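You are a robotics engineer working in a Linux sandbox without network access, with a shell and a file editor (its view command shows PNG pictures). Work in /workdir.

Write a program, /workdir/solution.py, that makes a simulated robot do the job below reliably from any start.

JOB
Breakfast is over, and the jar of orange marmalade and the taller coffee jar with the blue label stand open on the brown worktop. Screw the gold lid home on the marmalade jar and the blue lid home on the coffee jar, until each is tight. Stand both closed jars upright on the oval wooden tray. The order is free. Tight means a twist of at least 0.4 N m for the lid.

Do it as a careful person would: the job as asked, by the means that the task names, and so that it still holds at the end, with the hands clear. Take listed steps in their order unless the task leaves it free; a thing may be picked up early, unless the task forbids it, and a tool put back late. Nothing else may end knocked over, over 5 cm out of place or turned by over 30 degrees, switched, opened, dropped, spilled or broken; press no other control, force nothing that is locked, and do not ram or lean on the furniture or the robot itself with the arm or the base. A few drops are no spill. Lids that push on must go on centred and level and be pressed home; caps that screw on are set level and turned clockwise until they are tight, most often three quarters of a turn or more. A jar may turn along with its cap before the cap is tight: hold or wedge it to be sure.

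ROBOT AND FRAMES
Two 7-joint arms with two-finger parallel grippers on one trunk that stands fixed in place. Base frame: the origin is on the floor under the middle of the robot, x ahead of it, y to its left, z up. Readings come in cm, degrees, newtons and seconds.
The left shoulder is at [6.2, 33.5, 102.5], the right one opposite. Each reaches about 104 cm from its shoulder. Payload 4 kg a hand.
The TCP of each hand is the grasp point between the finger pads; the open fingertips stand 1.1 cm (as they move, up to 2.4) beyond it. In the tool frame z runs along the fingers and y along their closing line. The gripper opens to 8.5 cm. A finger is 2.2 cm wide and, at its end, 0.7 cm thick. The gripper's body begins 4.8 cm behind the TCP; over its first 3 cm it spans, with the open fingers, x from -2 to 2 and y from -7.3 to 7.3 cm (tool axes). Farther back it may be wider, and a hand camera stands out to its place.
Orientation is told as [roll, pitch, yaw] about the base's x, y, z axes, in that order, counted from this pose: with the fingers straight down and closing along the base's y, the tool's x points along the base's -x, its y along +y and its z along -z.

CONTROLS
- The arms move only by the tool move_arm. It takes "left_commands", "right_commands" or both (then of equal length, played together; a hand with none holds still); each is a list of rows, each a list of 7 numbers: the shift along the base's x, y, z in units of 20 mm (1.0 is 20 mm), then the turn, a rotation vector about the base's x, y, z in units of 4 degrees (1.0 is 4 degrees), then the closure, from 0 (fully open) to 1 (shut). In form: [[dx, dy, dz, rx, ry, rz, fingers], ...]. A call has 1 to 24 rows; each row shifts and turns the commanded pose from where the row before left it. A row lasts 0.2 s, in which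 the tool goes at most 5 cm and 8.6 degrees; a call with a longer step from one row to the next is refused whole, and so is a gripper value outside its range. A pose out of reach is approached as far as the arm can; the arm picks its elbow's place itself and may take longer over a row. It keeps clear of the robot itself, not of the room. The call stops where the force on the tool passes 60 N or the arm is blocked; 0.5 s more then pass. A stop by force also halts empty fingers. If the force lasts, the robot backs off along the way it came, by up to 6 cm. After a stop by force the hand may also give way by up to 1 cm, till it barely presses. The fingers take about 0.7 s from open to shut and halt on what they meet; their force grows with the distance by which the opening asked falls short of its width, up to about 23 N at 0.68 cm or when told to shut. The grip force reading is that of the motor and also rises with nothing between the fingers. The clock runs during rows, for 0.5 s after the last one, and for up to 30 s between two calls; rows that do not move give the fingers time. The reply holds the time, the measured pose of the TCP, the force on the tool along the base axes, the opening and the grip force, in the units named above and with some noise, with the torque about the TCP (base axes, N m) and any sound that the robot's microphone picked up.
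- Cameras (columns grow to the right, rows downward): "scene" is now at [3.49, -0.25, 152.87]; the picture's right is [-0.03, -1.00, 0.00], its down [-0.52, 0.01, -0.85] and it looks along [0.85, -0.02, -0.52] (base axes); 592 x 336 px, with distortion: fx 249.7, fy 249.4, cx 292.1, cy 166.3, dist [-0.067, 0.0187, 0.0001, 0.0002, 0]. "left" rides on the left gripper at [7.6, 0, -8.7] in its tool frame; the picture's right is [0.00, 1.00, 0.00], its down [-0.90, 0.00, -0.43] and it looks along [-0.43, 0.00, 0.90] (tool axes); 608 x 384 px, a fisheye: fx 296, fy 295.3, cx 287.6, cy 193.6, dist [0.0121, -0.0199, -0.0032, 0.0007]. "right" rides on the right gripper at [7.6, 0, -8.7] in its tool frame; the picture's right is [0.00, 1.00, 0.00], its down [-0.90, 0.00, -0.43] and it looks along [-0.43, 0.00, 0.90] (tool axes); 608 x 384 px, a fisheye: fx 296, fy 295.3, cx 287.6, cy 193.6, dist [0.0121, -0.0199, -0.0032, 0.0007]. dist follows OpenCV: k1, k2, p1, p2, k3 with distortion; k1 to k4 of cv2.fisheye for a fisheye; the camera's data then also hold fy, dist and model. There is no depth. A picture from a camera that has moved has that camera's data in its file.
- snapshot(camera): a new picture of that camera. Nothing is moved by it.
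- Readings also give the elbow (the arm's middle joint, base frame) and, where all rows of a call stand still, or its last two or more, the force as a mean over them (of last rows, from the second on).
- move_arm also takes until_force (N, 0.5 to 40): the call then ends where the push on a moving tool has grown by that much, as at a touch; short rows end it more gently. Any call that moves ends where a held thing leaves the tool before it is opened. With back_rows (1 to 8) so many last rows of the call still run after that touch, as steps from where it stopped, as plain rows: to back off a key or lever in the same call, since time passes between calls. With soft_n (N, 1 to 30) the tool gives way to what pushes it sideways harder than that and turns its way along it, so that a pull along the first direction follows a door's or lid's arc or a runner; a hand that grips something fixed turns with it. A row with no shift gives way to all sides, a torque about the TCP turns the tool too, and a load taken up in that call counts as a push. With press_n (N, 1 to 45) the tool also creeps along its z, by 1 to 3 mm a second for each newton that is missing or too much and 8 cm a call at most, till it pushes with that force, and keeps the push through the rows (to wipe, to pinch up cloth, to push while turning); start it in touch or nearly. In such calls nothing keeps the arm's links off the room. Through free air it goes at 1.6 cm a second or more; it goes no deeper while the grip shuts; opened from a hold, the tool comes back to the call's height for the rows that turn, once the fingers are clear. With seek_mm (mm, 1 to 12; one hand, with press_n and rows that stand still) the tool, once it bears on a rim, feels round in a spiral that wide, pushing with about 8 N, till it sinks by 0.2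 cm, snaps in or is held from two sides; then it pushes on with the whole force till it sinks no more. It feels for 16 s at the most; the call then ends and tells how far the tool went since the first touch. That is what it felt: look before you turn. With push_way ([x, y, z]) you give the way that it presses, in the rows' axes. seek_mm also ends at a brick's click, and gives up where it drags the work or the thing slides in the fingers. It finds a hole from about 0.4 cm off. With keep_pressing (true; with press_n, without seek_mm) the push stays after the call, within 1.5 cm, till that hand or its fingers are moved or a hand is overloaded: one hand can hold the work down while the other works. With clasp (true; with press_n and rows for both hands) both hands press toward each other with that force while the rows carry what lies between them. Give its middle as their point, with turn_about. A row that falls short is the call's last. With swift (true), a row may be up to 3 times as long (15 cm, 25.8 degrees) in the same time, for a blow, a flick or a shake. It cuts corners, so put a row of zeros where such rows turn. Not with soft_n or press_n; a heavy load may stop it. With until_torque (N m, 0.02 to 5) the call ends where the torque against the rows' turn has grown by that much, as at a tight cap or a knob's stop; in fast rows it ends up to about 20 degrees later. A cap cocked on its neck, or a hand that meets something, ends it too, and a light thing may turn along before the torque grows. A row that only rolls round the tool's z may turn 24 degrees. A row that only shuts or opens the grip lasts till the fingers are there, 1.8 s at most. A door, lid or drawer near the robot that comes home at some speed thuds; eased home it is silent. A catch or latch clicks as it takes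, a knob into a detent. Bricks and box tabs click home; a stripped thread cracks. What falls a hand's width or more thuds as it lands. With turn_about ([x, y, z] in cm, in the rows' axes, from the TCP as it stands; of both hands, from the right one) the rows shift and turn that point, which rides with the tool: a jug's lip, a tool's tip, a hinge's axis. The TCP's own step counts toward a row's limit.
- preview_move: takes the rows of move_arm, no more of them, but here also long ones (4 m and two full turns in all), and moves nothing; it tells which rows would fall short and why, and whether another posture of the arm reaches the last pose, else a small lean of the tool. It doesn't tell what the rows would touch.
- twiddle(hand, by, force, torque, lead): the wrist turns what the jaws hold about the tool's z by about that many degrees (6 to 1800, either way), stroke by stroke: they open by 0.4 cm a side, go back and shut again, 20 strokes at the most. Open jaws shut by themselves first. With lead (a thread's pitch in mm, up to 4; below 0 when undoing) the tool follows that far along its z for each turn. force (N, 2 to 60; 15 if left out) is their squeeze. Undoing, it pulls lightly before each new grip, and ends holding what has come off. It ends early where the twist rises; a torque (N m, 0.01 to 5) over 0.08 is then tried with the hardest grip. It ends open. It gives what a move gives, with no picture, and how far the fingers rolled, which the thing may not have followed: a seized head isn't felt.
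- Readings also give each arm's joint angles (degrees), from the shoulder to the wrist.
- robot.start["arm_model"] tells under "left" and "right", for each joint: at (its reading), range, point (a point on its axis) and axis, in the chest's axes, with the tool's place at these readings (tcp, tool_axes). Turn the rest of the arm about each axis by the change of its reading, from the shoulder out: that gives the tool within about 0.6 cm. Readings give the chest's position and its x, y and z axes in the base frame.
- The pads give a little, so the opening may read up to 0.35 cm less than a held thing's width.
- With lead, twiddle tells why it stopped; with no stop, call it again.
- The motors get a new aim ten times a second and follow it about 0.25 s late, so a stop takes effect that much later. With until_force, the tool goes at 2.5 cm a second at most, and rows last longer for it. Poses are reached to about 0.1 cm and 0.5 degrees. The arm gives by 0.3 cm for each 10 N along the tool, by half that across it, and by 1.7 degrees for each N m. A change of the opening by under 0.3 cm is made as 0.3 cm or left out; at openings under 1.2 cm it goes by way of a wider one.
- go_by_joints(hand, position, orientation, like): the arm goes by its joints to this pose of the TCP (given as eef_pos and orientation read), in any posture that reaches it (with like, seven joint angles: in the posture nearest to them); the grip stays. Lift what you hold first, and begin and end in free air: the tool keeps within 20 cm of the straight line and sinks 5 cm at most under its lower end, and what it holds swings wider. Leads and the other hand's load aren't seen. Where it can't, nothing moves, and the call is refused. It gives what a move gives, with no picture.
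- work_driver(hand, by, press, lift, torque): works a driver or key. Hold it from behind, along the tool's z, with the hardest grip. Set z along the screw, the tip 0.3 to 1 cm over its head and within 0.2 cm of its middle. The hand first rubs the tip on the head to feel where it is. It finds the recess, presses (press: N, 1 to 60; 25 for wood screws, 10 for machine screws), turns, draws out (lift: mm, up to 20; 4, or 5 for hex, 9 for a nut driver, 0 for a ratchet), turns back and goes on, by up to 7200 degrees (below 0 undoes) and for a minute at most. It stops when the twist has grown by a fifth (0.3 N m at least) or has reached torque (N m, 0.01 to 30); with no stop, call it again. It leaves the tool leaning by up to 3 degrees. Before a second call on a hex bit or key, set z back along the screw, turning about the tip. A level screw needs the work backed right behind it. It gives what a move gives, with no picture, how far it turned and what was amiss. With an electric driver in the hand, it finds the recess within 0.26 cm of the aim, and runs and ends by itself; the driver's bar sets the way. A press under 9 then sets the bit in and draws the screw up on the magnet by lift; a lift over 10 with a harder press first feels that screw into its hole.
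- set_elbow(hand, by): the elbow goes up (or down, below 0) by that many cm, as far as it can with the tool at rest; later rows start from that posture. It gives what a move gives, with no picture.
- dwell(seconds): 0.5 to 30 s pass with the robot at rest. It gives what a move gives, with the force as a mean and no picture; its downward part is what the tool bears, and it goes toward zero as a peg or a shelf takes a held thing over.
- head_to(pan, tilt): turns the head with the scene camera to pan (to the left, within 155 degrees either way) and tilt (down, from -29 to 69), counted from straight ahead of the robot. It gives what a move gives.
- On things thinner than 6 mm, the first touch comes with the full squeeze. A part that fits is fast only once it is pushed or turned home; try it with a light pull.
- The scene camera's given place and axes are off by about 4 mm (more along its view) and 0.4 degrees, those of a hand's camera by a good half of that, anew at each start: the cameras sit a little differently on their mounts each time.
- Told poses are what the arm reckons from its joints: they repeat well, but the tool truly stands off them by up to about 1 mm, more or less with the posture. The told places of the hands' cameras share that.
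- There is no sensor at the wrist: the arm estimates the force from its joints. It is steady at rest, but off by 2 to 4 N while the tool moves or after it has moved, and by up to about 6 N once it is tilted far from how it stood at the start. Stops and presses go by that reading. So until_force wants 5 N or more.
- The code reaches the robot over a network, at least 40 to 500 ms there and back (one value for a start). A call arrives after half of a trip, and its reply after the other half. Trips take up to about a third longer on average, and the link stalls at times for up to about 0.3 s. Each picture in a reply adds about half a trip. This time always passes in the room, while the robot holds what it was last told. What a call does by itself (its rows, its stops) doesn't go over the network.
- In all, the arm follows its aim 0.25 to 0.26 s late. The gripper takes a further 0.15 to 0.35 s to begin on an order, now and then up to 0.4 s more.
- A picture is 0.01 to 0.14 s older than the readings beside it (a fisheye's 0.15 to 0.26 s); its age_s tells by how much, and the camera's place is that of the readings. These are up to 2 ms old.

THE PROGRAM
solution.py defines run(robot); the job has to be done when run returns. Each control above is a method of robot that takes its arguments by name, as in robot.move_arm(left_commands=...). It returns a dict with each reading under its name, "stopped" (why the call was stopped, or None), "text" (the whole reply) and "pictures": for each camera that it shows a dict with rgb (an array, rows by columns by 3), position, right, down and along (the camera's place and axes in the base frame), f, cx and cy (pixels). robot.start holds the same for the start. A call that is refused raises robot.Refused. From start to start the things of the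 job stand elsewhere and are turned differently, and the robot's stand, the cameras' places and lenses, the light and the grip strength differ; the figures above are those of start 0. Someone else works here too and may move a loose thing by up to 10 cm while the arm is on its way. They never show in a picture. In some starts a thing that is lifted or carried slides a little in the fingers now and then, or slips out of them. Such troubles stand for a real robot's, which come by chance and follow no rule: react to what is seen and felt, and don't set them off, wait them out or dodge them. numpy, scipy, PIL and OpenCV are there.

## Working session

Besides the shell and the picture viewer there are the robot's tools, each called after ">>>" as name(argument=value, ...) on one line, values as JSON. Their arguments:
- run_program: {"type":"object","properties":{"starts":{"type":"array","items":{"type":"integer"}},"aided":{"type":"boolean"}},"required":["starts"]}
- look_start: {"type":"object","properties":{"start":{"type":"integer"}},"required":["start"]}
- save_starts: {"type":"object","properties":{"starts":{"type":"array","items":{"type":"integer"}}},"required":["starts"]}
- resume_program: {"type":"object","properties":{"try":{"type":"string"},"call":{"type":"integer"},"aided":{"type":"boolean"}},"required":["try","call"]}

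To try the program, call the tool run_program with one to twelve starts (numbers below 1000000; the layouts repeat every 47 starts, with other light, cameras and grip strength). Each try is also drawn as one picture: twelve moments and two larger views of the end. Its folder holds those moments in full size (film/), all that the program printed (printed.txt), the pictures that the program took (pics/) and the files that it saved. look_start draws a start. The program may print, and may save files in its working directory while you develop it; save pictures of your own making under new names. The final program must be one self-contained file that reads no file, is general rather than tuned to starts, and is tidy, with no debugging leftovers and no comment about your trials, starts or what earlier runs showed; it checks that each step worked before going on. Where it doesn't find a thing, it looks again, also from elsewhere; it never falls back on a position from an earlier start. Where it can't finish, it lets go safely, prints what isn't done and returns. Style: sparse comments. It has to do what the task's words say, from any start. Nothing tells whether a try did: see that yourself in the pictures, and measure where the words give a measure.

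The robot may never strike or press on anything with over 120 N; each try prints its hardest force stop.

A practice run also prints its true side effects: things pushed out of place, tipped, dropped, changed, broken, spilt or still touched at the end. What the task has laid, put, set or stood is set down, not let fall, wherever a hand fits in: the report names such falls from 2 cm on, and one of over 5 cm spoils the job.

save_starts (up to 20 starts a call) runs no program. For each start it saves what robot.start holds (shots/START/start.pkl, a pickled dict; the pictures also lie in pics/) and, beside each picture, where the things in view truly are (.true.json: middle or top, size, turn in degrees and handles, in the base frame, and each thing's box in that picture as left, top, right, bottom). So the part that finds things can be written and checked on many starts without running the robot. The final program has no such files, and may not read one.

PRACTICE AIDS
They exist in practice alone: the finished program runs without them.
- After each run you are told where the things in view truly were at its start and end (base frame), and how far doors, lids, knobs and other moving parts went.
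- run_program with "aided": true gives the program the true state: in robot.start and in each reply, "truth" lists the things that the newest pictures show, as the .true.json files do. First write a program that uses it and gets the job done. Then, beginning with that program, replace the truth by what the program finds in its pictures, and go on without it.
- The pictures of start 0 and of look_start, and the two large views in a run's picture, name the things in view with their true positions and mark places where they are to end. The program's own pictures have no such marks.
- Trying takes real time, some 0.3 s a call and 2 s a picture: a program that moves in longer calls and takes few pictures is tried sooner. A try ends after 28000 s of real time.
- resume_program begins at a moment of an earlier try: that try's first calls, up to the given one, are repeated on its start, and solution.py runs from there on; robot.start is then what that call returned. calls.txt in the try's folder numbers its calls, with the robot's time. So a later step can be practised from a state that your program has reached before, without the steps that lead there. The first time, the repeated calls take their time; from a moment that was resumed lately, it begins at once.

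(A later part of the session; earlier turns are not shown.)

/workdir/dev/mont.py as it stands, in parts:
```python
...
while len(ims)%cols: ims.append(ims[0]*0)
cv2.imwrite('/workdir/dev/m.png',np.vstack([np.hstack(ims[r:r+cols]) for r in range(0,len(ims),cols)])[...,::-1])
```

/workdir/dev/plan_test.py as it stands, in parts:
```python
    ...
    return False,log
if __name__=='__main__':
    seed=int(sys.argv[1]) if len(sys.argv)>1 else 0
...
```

```bash
cd /workdir && ls runs/019_start1 runs/019_start1/pics | head -80; cat runs/019_start3/printed.txt | cut -c1-190 | head -200
```

```text
runs/019_start1:
calls.txt
film
film.png
pics
printed.txt
shots.pkl
solution.py

runs/019_start1/pics:
000_left.json
000_left.png
000_right.json
000_right.png
000_scene.json
000_scene.png
006_scene.json
006_scene.png
007_left.json
007_left.png
008_right.json
008_right.png
010_left.json
010_left.png
014_right.json
014_right.png
017_left.json
017_left.png
020_left.json
020_left.png
029_left.json
029_left.png
037_right.json
037_right.png
040_right.json
040_right.png
045_right.json
045_right.png
049_right.json
049_right.png
074_scene.json
074_scene.png
075_left.json
075_left.png
076_right.json
076_right.png
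078_left.json
078_left.png
080_left.json
080_left.png
090_left.json
090_left.png
099_scene.json
099_scene.png
100_left.json
100_left.png
101_right.json
101_right.png
103_left.json
103_left.png
105_left.json
105_left.png
122_scene.json
122_scene.png
123_left.json
123_left.png
124_right.json
124_right.png
126_left.json
126_left.png
129_right.json
129_right.png
133_left.json
133_left.png
135_left.json
135_left.png
142_right.json
142_right.png
144_right.json
144_right.png
  1    8.8 L go_by_j fold | 63.00 19.01 109.98 -22.3 76.9 F -0.5 3.8 2.6 Tz -0.06 -0.41 w 8.52 0.1 q 1 16 -5 130 23 -44 -12
  2   17.3 R go_by_j fold | 54.99 -21.00 113.01 14.0 40.1 F 0.1 -0.2 -0.7 Tz 0.0 -0.05 w 8.52 0.0 q 21 -0 8 104 -0 36 1
  3   18.9 R head_to  | 54.98 -21.01 112.99 14.1 40.0 F 0.0 -0.2 -0.6 Tz -0.01 -0.06 w 8.52 0.0 q 21 -0 8 104 -0 36 1
  4   18.9 snap scene survey
  5   18.9 snap left survey
  6   18.9 snap right survey
  7   22.2 L move_ar move<survey | 59.97 4.99 109.94 -27.8 77.0 F -1.1 1.4 2.7 Tz 0.13 -0.13 w 8.52 0.2 q 20 18 -8 127 -1 -42 3
  8   22.2 snap left survey
  9   24.6 L move_ar move<survey | 63.07 19.00 110.09 -22.2 77.2 F 1.0 0.8 2.0 Tz 0.08 -0.14 w 8.52 0.1 q 0 16 -6 130 23 -44 -12
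 10   26.2 R move_ar move<survey | 65.01 -24.05 113.97 14.1 44.8 F 0.5 1.3 0.4 Tz -0.08 -0.29 w 8.52 0.0 q 13 10 9 94 -17 32 20
 11   26.2 snap right survey
 12   28.3 R move_ar move<survey | 54.97 -20.93 113.04 13.9 40.3 F -0.6 1.1 -0.3 Tz -0.12 -0.3 w 8.52 0.0 q 22 -0 8 105 -0 35 0
 13   33.8 R move_ar move<approach<carry | 58.04 -6.04 107.49 118.3 -0.1 F -1.0 2.7 -0.6 Tz 0.07 -0.19 w 8.52 0.1 q 25 41 -5 42 4 97 89
 14   33.8 snap right watch<approach<carry
 15   36.2 R move_ar move<approach<carry | 57.97 -6.01 92.98 117.7 -0.1 F -1.4 1.6 0.1 Tz -0.08 -0.15 w 8.52 0.1 q 24 43 -6 64 4 73 88
 16   36.2 snap right aim<approach<carry
 17   38.1 R move_ar move<approach<carry | 58.04 -6.06 89.02 118.2 -0.1 F -1.0 1.9 -0.7 Tz -0.09 -0.15 w 8.52 0.0 q 25 45 -5 68 4 67 88
 18   39.9 R move_ar move<approach<carry | 57.99 -5.99 87.05 117.9 -0.0 F 1.9 2.5 0.5 Tz 0.09 -0.21 w 8.52 0.1 q 25 46 -5 70 4 64 88
 19   42.1 R move_ar grip<seize<carry | 57.99 -5.98 87.06 117.9 -0.0 F 1.7 2.5 0.6 Tz 0.09 -0.23 w 6.0 38.9 q 25 46 -5 70 4 64 88
        * gold lid [58.0, -6.0, 85.5] -> [58.0, -6.0, 86.8] tilt 0 yaw -90.0
 20   43.5 R move_ar move<carry | 57.97 -6.01 88.35 117.9 0.0 F -0.6 2.1 0.0 Tz -0.17 -0.23 w 6.0 38.7 q 25 45 -5 69 4 66 88
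        * gold lid [58.0, -6.0, 86.8] -> [54.5, 1.6, 88.0] tilt 1 yaw -166.0
 21   49.2 R move_ar move<carry | 54.62 1.62 89.56 42.1 0.1 F -0.3 0.7 -0.2 Tz -0.05 -0.2 w 6.0 38.6 q 42 46 14 65 -11 70 14
        * gold lid [54.5, 1.6, 88.0] -> [54.5, 3.7, 88.9] tilt 1 yaw 175.0
 22   51.4 R move_ar move<carry | 54.60 3.73 90.49 22.5 0.1 F 0.0 2.2 -0.1 Tz -0.07 -0.19 w 6.0 38.7 q 45 48 18 61 -14 73 -6
 23   51.4 snap right carried<carry
        * gold lid [54.5, 3.7, 88.9] -> [54.5, 3.7, 85.5] tilt 0 yaw 175.0
 24   55.8 R move_ar lower<carry | 54.58 3.76 87.08 22.5 -0.1 F -1.1 0.9 0.6 Tz -0.09 -0.11 w 6.0 39.1 q 45 50 17 64 -14 69 -6 stopped in row 14 (right hand): the force on the tool changed b
 25   57.2 R move_ar grip<carry | 54.59 3.76 87.08 22.5 -0.1 F -1.1 0.9 0.3 Tz -0.07 -0.14 w 8.52 0.0 q 45 50 17 64 -14 69 -6
 26   58.2 R move_ar grip<withdraw<rest | 54.59 3.76 87.08 22.5 -0.1 F -0.9 0.8 0.1 Tz -0.08 -0.14 w 8.52 0.0 q 45 50 17 64 -14 69 -6
 27   59.7 R move_ar move<withdraw<rest | 54.63 3.64 92.10 22.6 0.1 F -0.8 0.6 -0.2 Tz -0.18 -0.08 w 8.52 0.0 q 45 47 18 60 -13 75 -7
 28   61.7 R move_ar move<withdraw<rest | 54.53 3.86 107.48 22.6 0.1 F 0.2 2.7 0.0 Tz -0.1 -0.16 w 8.52 0.1 q 42 46 17 33 -12 102 -10
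 29   64.5 R move_ar move<rest | 55.03 -21.04 112.99 13.8 39.8 F -1.1 0.1 -1.3 Tz -0.03 -0.33 w 8.52 0.0 q 39 -0 26 105 -0 36 1
 30   66.7 R go_by_j fold<rest | 55.04 -21.02 112.98 13.8 39.7 F -1.4 0.0 -1.3 Tz -0.01 -0.33 w 8.52 0.1 q 39 -0 26 105 -0 36 1
 31   66.7 snap scene survey
 32   66.7 snap left survey
 33   66.7 snap right survey
 34   70.9 L move_ar move<approach<carry | 77.31 0.09 107.50 -61.4 71.9 F 0.1 1.6 2.3 Tz 0.01 -0.11 w 8.52 0.1 q 3 46 -8 72 95 -47 -68
 35   70.9 snap left watch<approach<carry
 36   73.2 L move_ar move<approach<carry | 77.21 0.08 93.87 -60.8 72.1 F -0.7 0.5 2.9 Tz -0.05 0.1 w 8.52 0.1 q 1 58 -12 78 82 -45 -44
 37   73.2 snap left aim<approach<carry
 38   75.4 L move_ar move<approach<carry | 79.61 -4.11 92.34 -61.3 71.8 F 0.2 1.4 4.1 Tz -0.04 -0.17 w 8.52 0.0 q 5 62 -11 70 84 -42 -50
 39   78.9 L move_ar move<approach<carry | 82.24 -9.12 90.45 -61.4 72.3 F -0.7 2.3 3.7 Tz -0.07 -0.11 w 8.52 0.1 q 10 68 -10 58 86 -40 -55
 40   81.0 L move_ar grip<seize<carry | 82.24 -9.09 90.50 -61.4 72.3 F -0.2 2.7 3.7 Tz -0.06 -0.16 w 7.11 38.0 q 10 68 -10 58 86 -40 -55
        * marmalade jar [82.3, -9.1, 90.0] -> [82.4, -9.1, 91.1] tilt 1 yaw -28.0
 41   82.7 L move_ar move<carry<close | 82.34 -9.05 91.62 -61.4 71.9 F -0.3 1.5 -3.5 Tz -0.06 -0.13 w 7.11 38.8 q 11 67 -10 58 87 -40 -57
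        * marmalade jar [82.4, -9.1, 91.1] -> [72.3, 3.1, 93.7] tilt 1 yaw 0.0
 42   88.3 L move_ar move<carry<close | 72.22 3.12 94.24 -33.3 71.8 F 0.5 0.0 -3.4 Tz 0.01 -0.12 w 7.11 38.1 q 16 45 -3 108 19 -46 -7
        * marmalade jar [72.3, 3.1, 93.7] -> [56.3, -7.1, 91.1] tilt 1 yaw 7.0
 43   94.0 L move_ar move<carry<close | 56.24 -7.10 91.71 -26.1 71.8 F 0.1 0.9 -2.4 Tz -0.01 -0.16 w 7.11 38.1 q 47 45 -3 123 -25 -62 7
        * marmalade jar [56.3, -7.1, 91.1] -> [54.0, -9.5, 91.2] tilt 1 yaw 8.0
 44   95.9 L move_ar move<carry<close | 53.95 -9.44 91.76 -25.5 71.8 F -0.7 1.2 -1.7 Tz 0.0 -0.18 w 7.11 38.4 q 52 45 -4 122 -32 -62 9
 45   95.9 snap left carried<carry<close
        * marmalade jar [54.0, -9.4, 91.2] -> [54.1, -9.5, 90.0] tilt 0 yaw 8.0
 46   98.8 L move_ar lower<carry<close | 53.97 -9.46 90.49 -25.6 72.3 F 0.5 0.7 -0.1 Tz -0.01 0.01 w 7.11 38.3 q 52 48 -4 122 -31 -65 8 stopped in row 6 (left hand): the force on the tool ch
 47  100.5 L move_ar grip<carry<close | 53.97 -9.46 90.50 -25.6 72.3 F 0.4 1.1 2.3 Tz -0.02 -0.09 w 8.49 0.1 q 52 48 -4 122 -31 -65 8
 48  102.7 L move_ar move<close | 54.00 -9.48 90.78 -25.7 88.8 F 0.2 0.0 2.1 Tz -0.01 -0.07 w 8.49 0.0 q 55 61 -0 122 -29 -91 -1
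 49  105.0 L move_ar grip<seize<close | 53.99 -9.47 90.77 -25.6 88.8 F -0.7 2.1 2.6 Tz -0.02 -0.15 w 7.11 38.9 q 55 61 -0 122 -30 -92 -1
 50  107.7 R move_ar move<approach<close | 54.53 3.76 107.43 52.5 0.1 F -2.5 2.0 0.1 Tz 0.02 -0.14 w 8.52 0.1 q 41 46 14 33 -10 102 19
 51  107.7 snap right watch<approach<close
 52  110.0 R move_ar move<approach<close | 54.40 3.64 93.07 52.5 0.0 F -1.7 1.5 -1.5 Tz -0.04 -0.12 w 8.52 0.2 q 44 46 15 59 -11 76 22
 53  110.0 snap right aim<approach<close
 54  112.2 R move_ar move<approach<close | 54.55 3.70 89.08 52.5 0.0 F -1.5 0.3 0.9 Tz -0.03 -0.23 w 8.52 0.1 q 44 48 15 62 -11 71 22
 55  114.0 R move_ar move<approach<close | 54.53 3.77 87.02 52.9 -0.1 F -1.9 2.0 0.0 Tz -0.1 -0.07 w 8.52 0.0 q 43 49 14 64 -12 68 23
 56  116.2 R move_ar grip<seize<close | 54.53 3.77 87.04 52.9 -0.1 F -2.1 1.9 -0.4 Tz -0.1 -0.08 w 6.09 39.0 q 43 49 14 64 -12 68 23
 57  116.2 snap right held<close
        * gold lid [54.5, 3.8, 85.5] -> [54.4, 3.6, 105.9] tilt 0 yaw 174.0
 58  119.5 R move_ar move<close | 54.49 3.63 107.49 52.4 0.0 F -0.4 1.2 -1.9 Tz -0.09 -0.11 w 6.09 38.7 q 41 45 16 33 -11 102 20
        * gold lid [54.4, 3.6, 105.9] -> [53.6, -17.0, 106.0] tilt 1 yaw -151.0
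 59  122.0 R move_ar move<start_thread<close | 53.61 -17.04 107.52 86.9 0.2 F 0.3 2.2 -1.0 Tz -0.06 -0.36 w 6.09 38.6 q 25 26 11 67 -5 87 72
 60  122.0 snap right mouth<start_thread<close
        * gold lid [53.6, -17.0, 106.0] -> [54.2, -9.5, 96.7] tilt 0 yaw -62.0
 61  127.1 R move_ar move<start_thread<close | 54.16 -9.51 98.25 176.3 -0.1 F -0.6 1.5 -0.4 Tz 0.02 0.11 w 6.09 38.4 q 21 34 -9 72 6 75 146
 62  128.4 R move_ar move<start_thread<close | 54.11 -9.48 98.27 176.8 -0.1 F -0.3 2.7 -1.2 Tz -0.02 -0.06 w 6.09 38.6 q 21 34 -10 72 6 75 147
        * gold lid [54.1, -9.4, 96.7] -> [54.1, -9.5, 95.1] tilt 0 yaw -61.0
 63  130.8 R move_ar lower<start_thread<close | 54.11 -9.50 96.62 176.8 -0.1 F -0.2 1.5 1.4 Tz -0.1 -0.11 w 6.09 38.5 q 20 35 -10 74 6 72 147 stopped in row 7 (right hand): the force on the 
        * gold lid [54.1, -9.5, 95.1] -> [54.1, -9.4, 94.8] tilt 0 yaw 79.0
 64  137.9 R move_ar start_thread<close | 54.09 -9.42 96.35 -43.0 -0.1 F 0.5 1.1 6.1 Tz 0.17 -0.2 w 6.09 38.3 q 47 37 38 76 -23 75 -52
 65  152.2 R twiddle tighten<close | 54.11 -9.53 96.39 -35.1 -0.2 F 0.0 1.2 -0.9 Tz -0.03 -0.01 w 7.53 0.0 q 44 36 33 76 -20 74 -46 fingers rolled: 40.0 strokes: 2 stopped: the twist at the 
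 66  154.3 R move_ar grip<tighten<close | 54.10 -9.53 96.41 -35.1 -0.2 F 0.3 1.1 -1.1 Tz -0.03 -0.02 w 6.12 38.4 q 44 36 33 76 -20 74 -46
 67  156.2 R move_ar tighten<close | 54.07 -9.48 96.41 -38.2 -0.3 F -1.5 0.5 0.2 Tz 1.01 -1.14 w 6.12 38.9 q 44 36 34 75 -20 74 -48
 68  157.8 R move_ar grip<tighten<close | 54.11 -9.51 96.41 -39.9 -0.1 F -0.3 2.7 -0.2 Tz -0.14 -0.18 w 8.52 0.1 q 45 37 34 75 -20 74 -50
 69  158.9 R move_ar grip<withdraw<rest | 54.12 -9.51 96.41 -39.9 -0.1 F -0.5 2.7 0.0 Tz -0.15 -0.18 w 8.52 0.0 q 45 37 34 75 -20 74 -50
 70  160.3 R move_ar move<withdraw<rest | 54.10 -9.49 101.39 -39.9 0.0 F -1.2 1.7 -0.1 Tz -0.1 -0.16 w 8.52 0.1 q 44 35 35 69 -19 82 -52
 71  161.7 R move_ar move<withdraw<rest | 54.10 -9.60 107.49 -39.9 -0.3 F -2.0 2.9 -0.7 Tz 0.0 -0.18 w 8.52 0.1 q 42 34 34 59 -18 92 -53
 72  164.8 R move_ar move<rest | 55.05 -20.92 112.98 13.9 40.0 F 0.9 0.6 -2.0 Tz -0.07 -0.15 w 8.52 0.0 q 47 -1 33 105 0 36 0
 73  167.4 R go_by_j fold<rest | 54.98 -20.97 113.02 13.9 40.0 F -0.5 1.4 -0.1 Tz -0.11 -0.14 w 8.52 0.0 q 47 -1 33 105 0 36 0
 74  169.1 L move_ar grip<withdraw<rest | 53.99 -9.41 90.74 -25.8 88.7 F -0.7 2.5 3.9 Tz -0.11 -0.2 w 8.52 0.0 q 55 61 -0 122 -29 -91 -1
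 75  171.2 L move_ar move<withdraw<rest | 44.06 -4.65 91.06 -25.8 88.7 F -0.4 2.6 2.1 Tz -0.05 -0.23 w 8.52 0.0 q 64 64 -3 138 -42 -107 -12
 76  173.2 L move_ar move<withdraw<rest | 44.14 -4.56 107.50 -25.7 88.5 F 1.5 1.5 1.8 Tz 0.05 -0.35 w 8.52 0.0 q 65 29 -2 140 -42 -81 8
 77  176.0 L move_ar move<rest | 63.02 19.05 110.01 -22.0 77.1 F -0.2 2.5 2.4 Tz 0.03 -0.39 w 8.52 0.0 q 14 16 12 130 27 -46 -18
 78  176.0 snap scene survey
 79  176.0 snap left survey
 80  176.0 snap right survey
 81  180.1 L move_ar move<approach<carry | 48.48 -0.66 107.41 -57.7 72.0 F 0.6 1.1 2.7 Tz -0.02 -0.23 w 8.52 0.1 q 19 15 2 132 55 -49 -29
 82  180.1 snap left watch<approach<carry
 83  182.5 L move_ar move<approach<carry | 48.57 -0.50 93.86 -58.4 72.0 F 0.1 0.4 4.1 Tz -0.06 -0.05 w 8.52 0.1 q 20 40 4 138 42 -72 -4
 84  182.5 snap left aim<approach<carry
 85  184.7 L move_ar move<approach<carry | 51.05 -4.59 92.41 -57.7 72.0 F -1.0 1.3 4.3 Tz 0.02 0.02 w 8.52 0.1 q 24 43 2 131 36 -68 -4
 86  188.1 L move_ar move<approach<carry | 54.08 -9.46 90.50 -57.7 72.0 F -2.4 0.8 3.6 Tz 0.04 0.25 w 8.52 0.1 q 29 47 1 122 32 -63 -6
 87  190.3 L move_ar grip<seize<carry | 54.09 -9.45 90.60 -57.7 72.1 F 0.9 -0.6 6.1 Tz -0.06 -0.24 w 7.11 39.1 q 28 47 0 122 32 -63 -7
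        * marmalade jar [54.1, -9.4, 90.0] -> [54.2, -9.3, 90.9] tilt 1 yaw 8.0
        * gold lid [54.1, -9.4, 94.8] -> [54.1, -9.3, 95.7] tilt 1 yaw 30.0
 88  191.8 L move_ar move<carry | 54.14 -9.34 91.55 -57.7 71.9 F 1.2 1.0 -3.2 Tz -0.06 -0.21 w 7.11 38.2 q 28 46 0 122 32 -61 -7
        * marmalade jar [54.2, -9.3, 90.9] -> [73.0, 9.3, 93.6] tilt 0 yaw 42.0
        * gold lid [54.1, -9.3, 95.7] -> [73.0, 9.2, 98.4] tilt 0 yaw 64.0
 89  197.5 L move_ar move<carry | 73.00 9.24 94.20 -23.8 71.8 F -1.3 2.1 -3.7 Tz -0.04 -0.17 w 7.11 38.3 q 22 44 9 113 12 -50 -11
        * marmalade jar [73.0, 9.3, 93.6] -> [79.8, 13.1, 93.6] tilt 0 yaw 50.0
        * gold lid [73.0, 9.2, 98.4] -> [79.8, 13.1, 98.4] tilt 0 yaw 72.0
 90  200.0 L move_ar move<carry | 79.83 13.04 94.29 -15.6 71.8 F 0.9 1.2 -3.8 Tz -0.04 -0.26 w 7.11 38.3 q 22 48 11 102 6 -42 -12
 91  200.0 snap left carried<carry
        * marmalade jar [79.8, 13.1, 93.6] -> [79.9, 13.1, 90.6] tilt 0 yaw 50.0
        * gold lid [79.8, 13.1, 98.4] -> [79.9, 13.1, 95.4] tilt 0 yaw 72.0
 92  204.1 L move_ar lower<carry | 79.91 13.05 91.22 -15.7 71.9 F 0.2 0.8 0.2 Tz -0.02 -0.02 w 7.11 38.3 q 22 52 11 102 5 -45 -11 stopped in row 13 (left hand): the force on the tool changed
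 93  205.6 L move_ar grip<carry | 79.84 13.06 91.22 -15.7 72.0 F -0.7 1.3 1.7 Tz -0.02 -0.1 w 8.52 0.1 q 22 51 11 102 5 -45 -11
 94  208.1 R go_by_j fold<rest | 55.00 -21.00 113.00 13.9 40.0 F 0.3 -0.2 -1.4 Tz -0.03 -0.08 w 8.52 0.0 q 47 -1 33 105 0 36 0
 95  209.2 L move_ar grip<withdraw<rest | 79.83 13.06 91.18 -15.6 71.9 F -0.8 1.3 1.7 Tz -0.03 -0.09 w 8.52 0.0 q 22 51 11 102 5 -45 -11
 96  211.2 L move_ar move<withdraw<rest | 69.78 15.83 94.65 -15.6 71.8 F -0.3 2.2 1.5 Tz 0.12 -0.2 w 8.52 0.0 q 22 41 11 123 4 -55 -8
 97  213.2 L move_ar move<withdraw<rest | 69.79 15.91 107.56 -15.6 72.0 F -1.5 1.4 2.4 Tz 0.08 -0.22 w 8.52 0.0 q 22 23 10 117 8 -32 -9
 98  214.6 L move_ar move<rest | 62.93 18.95 109.88 -22.0 76.9 F -1.7 1.6 1.9 Tz 0.12 -0.06 w 8.52 0.0 q 10 16 6 130 25 -46 -16
 99  214.6 snap scene survey
100  214.6 snap left survey
101  214.6 snap right survey
102  218.7 L move_ar move<approach<carry | 58.89 -3.65 107.46 -35.3 77.2 F 0.2 2.1 2.2 Tz 0.08 -0.23 w 8.52 0.0 q 35 24 2 123 2 -45 -2
103  218.7 snap left watch<approach<carry
104  221.0 L move_ar move<approach<carry | 58.79 -3.82 93.65 -35.2 77.0 F -0.2 -0.2 3.7 Tz 0.06 0.14 w 8.52 0.0 q 36 46 2 127 1 -70 -2
105  221.0 snap left aim<approach<carry
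106  223.2 L move_ar move<approach<carry | 62.90 -6.42 92.58 -35.2 77.0 F 0.5 2.1 3.1 Tz 0.1 -0.18 w 8.52 0.0 q 36 49 2 118 2 -64 -2
107  226.6 L move_ar move<approach<carry | 67.54 -9.91 91.16 -35.2 76.9 F -1.3 2.0 2.6 Tz 0.11 -0.18 w 8.52 0.2 q 36 53 2 106 1 -56 -2
108  228.7 L move_ar grip<seize<carry | 67.53 -9.94 91.19 -35.4 76.9 F -3.0 1.9 2.1 Tz 0.1 -0.23 w 7.29 39.0 q 36 53 2 106 2 -56 -3
        * coffee jar [67.6, -9.9, 93.0] -> [67.7, -9.9, 94.1] tilt 1 yaw -114.0
109  230.4 L move_ar move<carry<close | 67.67 -9.88 92.31 -35.4 77.0 F -0.3 0.9 -4.4 Tz 0.1 -0.07 w 7.29 39.1 q 36 52 2 106 2 -55 -2
        * coffee jar [67.7, -9.9, 94.1] -> [61.5, -6.9, 94.3] tilt 1 yaw -114.0
110  234.1 L move_ar move<carry<close | 61.49 -6.85 92.50 -35.8 77.1 F 1.1 1.4 -1.0 Tz 0.08 -0.2 w 7.29 38.2 q 37 49 2 119 1 -65 -1
111  234.1 snap left carried<carry<close
        * coffee jar [61.5, -6.9, 94.3] -> [61.6, -6.8, 93.0] tilt 0 yaw -114.0
112  236.9 L move_ar lower<carry<close | 61.50 -6.83 91.21 -35.8 77.3 F 0.4 2.0 -0.7 Tz 0.04 -0.1 w 7.29 38.1 q 37 51 2 119 1 -67 -2 stopped in row 6 (left hand): the force on the tool chang
113  238.4 L move_ar grip<carry<close | 61.51 -6.84 91.24 -35.8 77.3 F -0.9 0.8 3.4 Tz 0.04 0.08 w 8.52 0.0 q 37 51 2 119 1 -67 -2
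114  240.2 L move_ar move<close | 61.44 -6.81 90.75 -35.7 88.7 F -0.6 1.5 4.1 Tz 0.06 -0.11 w 8.52 0.1 q 37 61 2 118 -0 -88 -2
115  242.4 L move_ar grip<seize<close | 61.45 -6.79 90.75 -35.7 88.7 F -0.5 0.9 3.8 Tz 0.05 -0.08 w 7.41 39.0 q 37 61 2 118 -0 -88 -2
116  246.3 R move_ar move<approach<close | 56.95 -19.06 107.50 -73.9 -0.2 F -0.9 1.7 0.2 Tz -0.03 0.04 w 8.52 0.1 q 34 33 38 60 -20 92 -76
117  246.3 snap right watch<approach<close
118  248.6 R move_ar move<approach<close | 56.99 -19.03 93.42 -74.3 0.0 F -0.9 2.2 1.1 Tz -0.07 -0.07 w 8.52 0.0 q 36 38 36 80 -23 70 -72
119  248.6 snap right aim<approach<close
120  250.8 R move_ar move<approach<close | 56.98 -18.92 89.36 -73.9 0.0 F -0.1 2.3 -0.9 Tz 0.02 -0.09 w 8.52 0.0 q 36 40 35 83 -24 64 -70
121  252.6 R move_ar move<approach<close | 57.02 -19.00 87.45 -73.9 0.1 F -0.2 2.1 0.0 Tz 0.02 -0.08 w 8.52 0.1 q 35 42 34 85 -25 61 -69
122  254.8 R move_ar grip<seize<close | 56.98 -19.02 87.45 -74.2 0.3 F 0.6 1.8 -1.4 Tz -0.05 -0.11 w 6.57 38.3 q 35 42 34 84 -25 62 -70
123  254.8 snap right held<close
        * blue lid [57.0, -19.0, 86.1] -> [57.0, -19.0, 106.1] tilt 1 yaw -90.0
124  258.1 R move_ar move<close | 57.04 -18.99 107.49 -74.2 -0.1 F -1.4 2.2 -1.6 Tz 0.03 -0.12 w 6.57 39.0 q 34 33 38 61 -20 92 -76
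        * blue lid [57.0, -19.0, 106.1] -> [60.9, -14.4, 106.2] tilt 1 yaw 70.0
125  263.7 R move_ar move<start_thread<close | 60.91 -14.43 107.51 85.9 -0.2 F 0.1 0.5 -1.3 Tz -0.07 -0.09 w 6.57 38.6 q 20 39 4 44 -2 96 68
126  263.7 snap right mouth<start_thread<close
        * blue lid [60.9, -14.4, 106.2] -> [61.6, -6.7, 103.3] tilt 1 yaw 160.0
127  268.2 R move_ar move<start_thread<close | 61.61 -6.74 104.66 175.6 -0.1 F -0.1 -0.4 0.3 Tz -0.16 0.01 w 6.57 38.8 q 22 47 -10 36 8 97 147
128  269.5 R move_ar move<start_thread<close | 61.61 -6.75 104.51 175.6 -0.0 F -1.2 1.6 -0.6 Tz -0.1 0.02 w 6.57 38.5 q 22 47 -11 37 8 97 147
        * blue lid [61.6, -6.7, 103.1] -> [61.6, -6.8, 100.5] tilt 0 yaw 160.0
129  272.6 R move_ar lower<start_thread<close | 61.62 -6.84 101.82 175.6 0.1 F -1.9 1.3 2.6 Tz 0.03 0.04 w 6.57 38.7 q 21 46 -11 43 8 92 147
        * blue lid [61.6, -6.8, 100.5] -> [61.5, -6.8, 100.2] tilt 0 yaw -60.0
130  279.4 R move_ar start_thread<close | 61.55 -6.86 101.60 -44.2 0.4 F -0.2 0.4 5.4 Tz 0.03 -0.48 w 6.57 38.6 q 35 47 28 44 -19 93 -60
131  294.4 R twiddle tighten<close | 61.43 -6.76 101.64 -36.6 0.3 F -2.0 1.8 -0.5 Tz 0.08 -0.02 w 8.07 0.1 q 34 46 24 44 -17 93 -54 fingers rolled: 40.0 strokes: 2 stopped: the twist at the 
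132  296.6 R move_ar grip<tighten<close | 61.42 -6.78 101.65 -36.6 0.2 F -1.8 2.0 -0.5 Tz 0.1 0.02 w 6.48 38.7 q 34 46 24 44 -17 93 -54
133  298.6 R move_ar tighten<close | 61.37 -6.75 101.64 -39.3 0.3 F -1.3 -0.4 -1.3 Tz 1.36 -1.51 w 6.48 38.8 q 34 46 25 44 -17 93 -56
134  300.0 R move_ar grip<tighten<close | 61.46 -6.73 101.64 -41.8 0.4 F -1.3 2.6 -1.4 Tz -0.1 0.14 w 8.49 0.0 q 34 46 25 45 -18 92 -58
135  301.1 R move_ar grip<withdraw<rest | 61.45 -6.73 101.64 -41.8 0.4 F -1.2 2.5 -1.6 Tz -0.11 0.04 w 8.49 0.1 q 34 46 25 45 -18 92 -58
136  302.7 R move_ar move<withdraw<rest | 61.42 -6.68 106.65 -41.7 0.0 F -0.3 1.7 0.7 Tz -0.02 0.03 w 8.49 0.0 q 32 47 25 33 -18 103 -60
137  304.0 R move_ar move<withdraw<rest | 61.46 -6.80 107.46 -41.8 0.7 F 0.0 2.6 -2.2 Tz 0.0 0.13 w 8.49 0.0 q 32 47 25 31 -18 104 -61
138  307.1 R move_ar move<rest | 54.89 -20.97 113.00 13.8 40.1 F -1.8 1.1 0.3 Tz -0.15 0.13 w 8.49 0.0 q 38 -1 25 105 0 35 0
139  309.2 R go_by_j fold<rest | 55.01 -21.03 112.98 13.8 40.0 F 0.0 -0.4 1.1 Tz 0.03 0.02 w 8.49 0.1 q 38 -1 25 105 -0 36 1
140  310.5 L move_ar grip<withdraw<rest | 61.46 -6.82 90.76 -35.8 88.7 F -0.2 0.3 1.9 Tz 0.01 0.09 w 8.52 0.1 q 37 61 2 118 0 -88 -2
141  312.5 L move_ar move<withdraw<rest | 52.59 -0.39 91.04 -35.8 88.7 F 0.5 0.7 2.0 Tz 0.01 -0.03 w 8.52 0.1 q 36 64 2 137 0 -110 -2
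142  314.6 L move_ar move<withdraw<rest | 52.48 -0.29 107.44 -35.9 88.7 F 0.1 2.5 2.9 Tz -0.01 -0.32 w 8.52 0.0 q 36 30 1 140 1 -79 -1
143  316.9 L move_ar move<rest | 63.00 18.95 110.08 -22.1 77.0 F -0.6 1.5 1.2 Tz -0.14 -0.17 w 8.52 0.0 q 13 16 10 130 26 -46 -17
144  316.9 snap scene survey
145  316.9 snap left survey
146  316.9 snap right survey
147  320.9 L move_ar move<approach<carry | 52.88 -0.56 107.44 -36.1 76.9 F 0.2 1.8 1.1 Tz -0.08 -0.26 w 8.52 0.1 q 38 18 4 135 3 -50 -2
148  320.9 snap left watch<approach<carry
149  323.3 L move_ar move<approach<carry | 52.92 -0.47 93.69 -36.1 76.9 F -0.6 2.2 2.9 Tz -0.19 -0.14 w 8.52 0.0 q 37 45 3 139 2 -82 -2
150  323.3 snap left aim<approach<carry
151  325.4 L move_ar move<approach<carry | 56.97 -3.33 92.54 -36.1 77.2 F -1.5 2.0 3.8 Tz -0.05 -0.14 w 8.52 0.0 q 37 48 3 130 2 -75 -2
152  328.9 L move_ar move<approach<carry | 61.52 -6.83 91.25 -36.0 77.0 F -1.5 2.0 3.8 Tz -0.05 -0.07 w 8.52 0.0 q 37 51 2 119 1 -67 -2
153  330.8 L move_ar grip<seize<carry | 61.51 -6.85 91.24 -35.7 76.9 F -0.3 -0.5 3.0 Tz -0.07 -0.16 w 7.29 38.1 q 37 51 2 119 0 -67 -2
        * coffee jar [61.6, -6.9, 93.0] -> [61.7, -6.8, 94.0] tilt 1 yaw -114.0
        * blue lid [61.6, -7.0, 100.2] -> [61.7, -7.0, 101.2] tilt 1 yaw -110.0
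154  332.2 L move_ar move<carry | 61.68 -6.78 92.29 -36.2 76.9 F 0.5 1.3 -2.7 Tz -0.07 -0.21 w 7.29 38.6 q 37 49 3 119 1 -65 -2
        * coffee jar [61.7, -6.8, 94.0] -> [69.3, 10.1, 96.7] tilt 0 yaw -98.0
        * blue lid [61.7, -7.0, 101.2] -> [69.3, 10.0, 103.9] tilt 0 yaw -94.0
155  337.5 L move_ar move<carry | 69.29 10.10 94.97 -20.1 77.1 F -1.3 0.9 -4.0 Tz 0.06 0.05 w 7.29 38.2 q 25 45 8 122 2 -63 -7
156  337.5 snap left carried<carry
        * coffee jar [69.4, 10.1, 96.7] -> [69.4, 10.1, 93.6] tilt 1 yaw -98.0
        * blue lid [69.3, 10.0, 103.9] -> [69.3, 10.0, 100.8] tilt 1 yaw -94.0
157  341.7 L move_ar lower<carry | 69.37 10.06 91.85 -20.2 77.4 F -0.1 3.2 -1.8 Tz -0.01 -0.3 w 7.29 38.2 q 25 50 8 121 2 -68 -6 stopped in row 13 (left hand): the force on the tool changed 
158  343.1 L move_ar grip<carry | 69.37 10.05 91.88 -20.3 77.4 F -1.3 1.4 1.8 Tz -0.02 -0.04 w 8.52 0.2 q 25 50 8 121 2 -68 -6
159  345.2 R go_by_j fold<rest | 55.01 -21.01 112.99 13.8 40.0 F -0.9 -0.4 1.5 Tz 0.0 -0.06 w 8.49 0.1 q 38 -0 25 105 -0 36 1
160  346.3 L move_ar grip<withdraw<rest | 69.37 10.05 91.85 -20.2 77.4 F -1.4 1.5 2.0 Tz 0.0 -0.05 w 8.52 0.1 q 25 50 8 121 2 -68 -6
161  348.4 L move_ar move<withdraw<rest | 59.29 13.76 94.28 -20.2 77.4 F -0.9 1.5 3.3 Tz -0.1 -0.22 w 8.52 0.1 q 25 45 7 141 2 -83 -5
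162  350.2 L move_ar move<withdraw<rest | 59.27 13.78 107.53 -20.2 77.4 F 1.9 1.1 3.8 Tz -0.16 -0.24 w 8.52 0.1 q 25 18 8 137 3 -52 -4
163  351.6 L move_ar move<rest | 63.02 18.99 110.00 -22.3 76.7 F 0.8 1.6 2.6 Tz -0.03 -0.26 w 8.52 0.1 q 11 16 8 130 27 -45 -17
164  351.6 snap scene survey
```

```bash
cd /workdir && cat > dev/mont2.py <<'E'
import sys,cv2,numpy as np,glob
# usage: mont2.py run cols scale idx...
d=sys.argv[1]; cols=int(sys.argv[2]); sc=float(sys.argv[3]); ims=[]
for i in sys.argv[4:]:
    dd=d
    if ':' in i: dd,i=i.split(':'); dd='/workdir/runs/'+dd
    f=glob.glob(f'{dd}/pics/{int(i):03d}_*.png')[0]; im=cv2.imread(f)
    im=cv2.resize(im,(int(608*sc),int(384*sc)),interpolation=cv2.INTER_CUBIC); cv2.putText(im,f.split('/')[-1][:-4],(5,15),0,.5,(0,255,255)); ims.append(im)
while len(ims)%cols: ims.append(ims[0]*0)
cv2.imwrite('/workdir/dev/m.png',np.vstack([np.hstack(ims[r:r+cols]) for r in range(0,len(ims),cols)]))
E
python dev/mont2.py runs/019_start3 3 1 4 5 6 8 11 14 16 35 37 45 57 60
```

```text
Traceback (most recent call last):
  File "/workdir/dev/mont2.py", line 7, in <module>
    f=glob.glob(f'{dd}/pics/{int(i):03d}_*.png')[0]; im=cv2.imread(f)
      ~~~~~~~~~~~~~~~~~~~~~~~~~~~~~~~~~~~~~~~~~~^^^
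IndexError: list index out of range
```

View /workdir/dev/m.png

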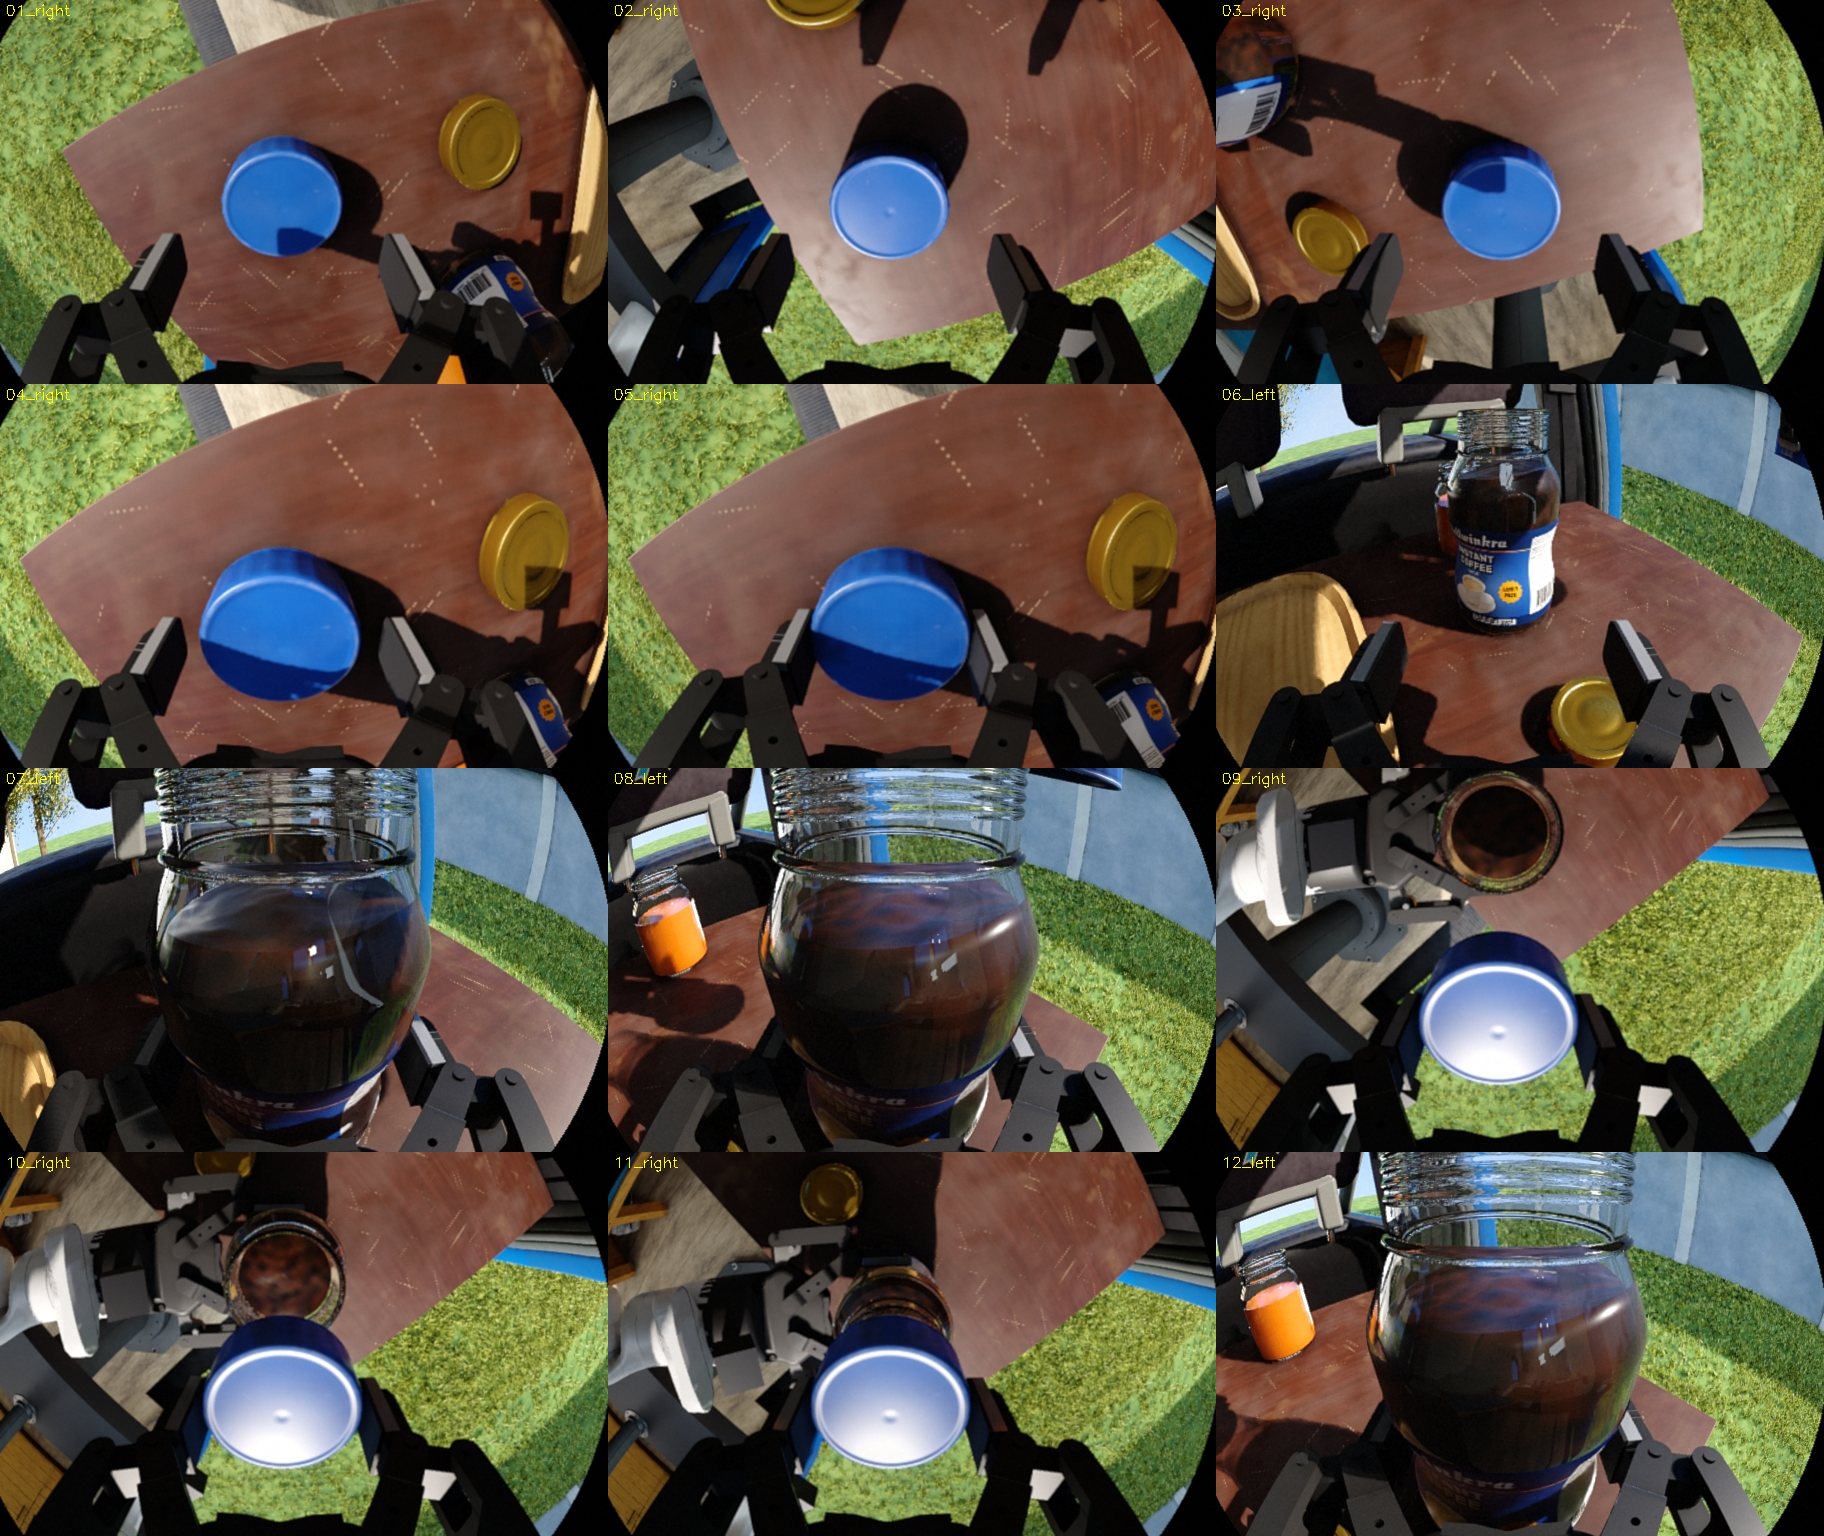

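```bash
cd /workdir && ls runs/019_start3/pics/*.png | xargs -n1 basename | tr '\n' ' '; head -12 runs/019_start3/calls.txt | cut -c1-150; grep snap runs/019_start3/printed.txt | awk '{print $1}' | tr '\n' ' '
```

```text
000_left.png 000_right.png 000_scene.png 006_scene.png 007_left.png 008_right.png 010_left.png 014_right.png 018_right.png 020_right.png 029_right.png 039_scene.png 040_left.png 041_right.png 043_left.png 046_left.png 057_left.png 065_right.png 067_right.png 072_right.png 076_right.png 099_scene.png 100_left.png 101_right.png 103_left.png 105_left.png 114_left.png 123_scene.png 124_left.png 125_right.png 127_left.png 129_left.png 136_left.png 143_right.png 145_right.png 150_right.png 153_right.png 174_scene.png 175_left.png 176_right.png 178_left.png 180_left.png 187_left.png 195_scene.png 196_left.png 197_right.png 1 8.8 s go_by_joints
2 17.3 s go_by_joints
3 18.9 s head_to
4 19.2 s snapshot
5 19.7 s snapshot
6 20.2 s snapshot
7 22.2 s move_arm
8 22.6 s snapshot
9 24.6 s move_arm
10 26.2 s move_arm
11 26.5 s snapshot
12 28.3 s move_arm
4 5 6 8 11 14 16 23 31 32 33 35 37 45 51 53 57 60 78 79 80 82 84 91 99 100 101 103 105 111 117 119 123 126 144 145 146 148 150 156 164 165 166 
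```

```bash
cd /workdir && cat > dev/data.py <<'E'
import glob,pickle,cv2,numpy as np,os
def load(run):
    d=run if os.path.isdir(run) else '/workdir/runs/'+run
    S=pickle.load(open(d+'/shots.pkl','rb')); F=[f for f in sorted(glob.glob(d+'/pics/*.png')) if not os.path.basename(f).startswith('000')]
    assert len(S)==len(F),(d,len(S),len(F))
    for i,(s,f) in enumerate(zip(S,F)):
        assert s['cam'] in f
        s['file']=f; s['i']=i; s['run']=os.path.basename(d)
    return S
def pic(s):
    return dict(s['pic'],rgb=cv2.imread(s['file'])[...,::-1].copy())
def sheet(ims,cols,sc=1,out='/workdir/dev/m.png',size=None):
    L=[]
    for im,t in ims:
        w,h=size or (608,384)
        im=cv2.resize(np.ascontiguousarray(im),(int(w*sc),int(h*sc)),interpolation=cv2.INTER_CUBIC if w*sc>=im.shape[1] else cv2.INTER_AREA)
        if im.ndim==2: im=np.dstack([im]*3)
        cv2.putText(im,t,(3,13),0,.45,(0,0,0),3); cv2.putText(im,t,(3,13),0,.45,(255,255,0)); L.append(im)
    while len(L)%cols: L.append(L[0]*0)
    cv2.imwrite(out,np.vstack([np.hstack(L[r:r+cols]) for r in range(0,len(L),cols)])[...,::-1])
if __name__=='__main__':
    import sys
    S=load(sys.argv[1]); N=[int(a) for a in sys.argv[4:]]
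    sheet([(pic(s)['rgb'],f"{s['n']} {s['cam']} {s['tag']}") for s in S if s['n'] in N],int(sys.argv[2]),float(sys.argv[3]))
E
python dev/data.py 019_start3 3 1 4 5 6 8 11 14 16 35 37 45 57 60
```

```text
(no output)
```

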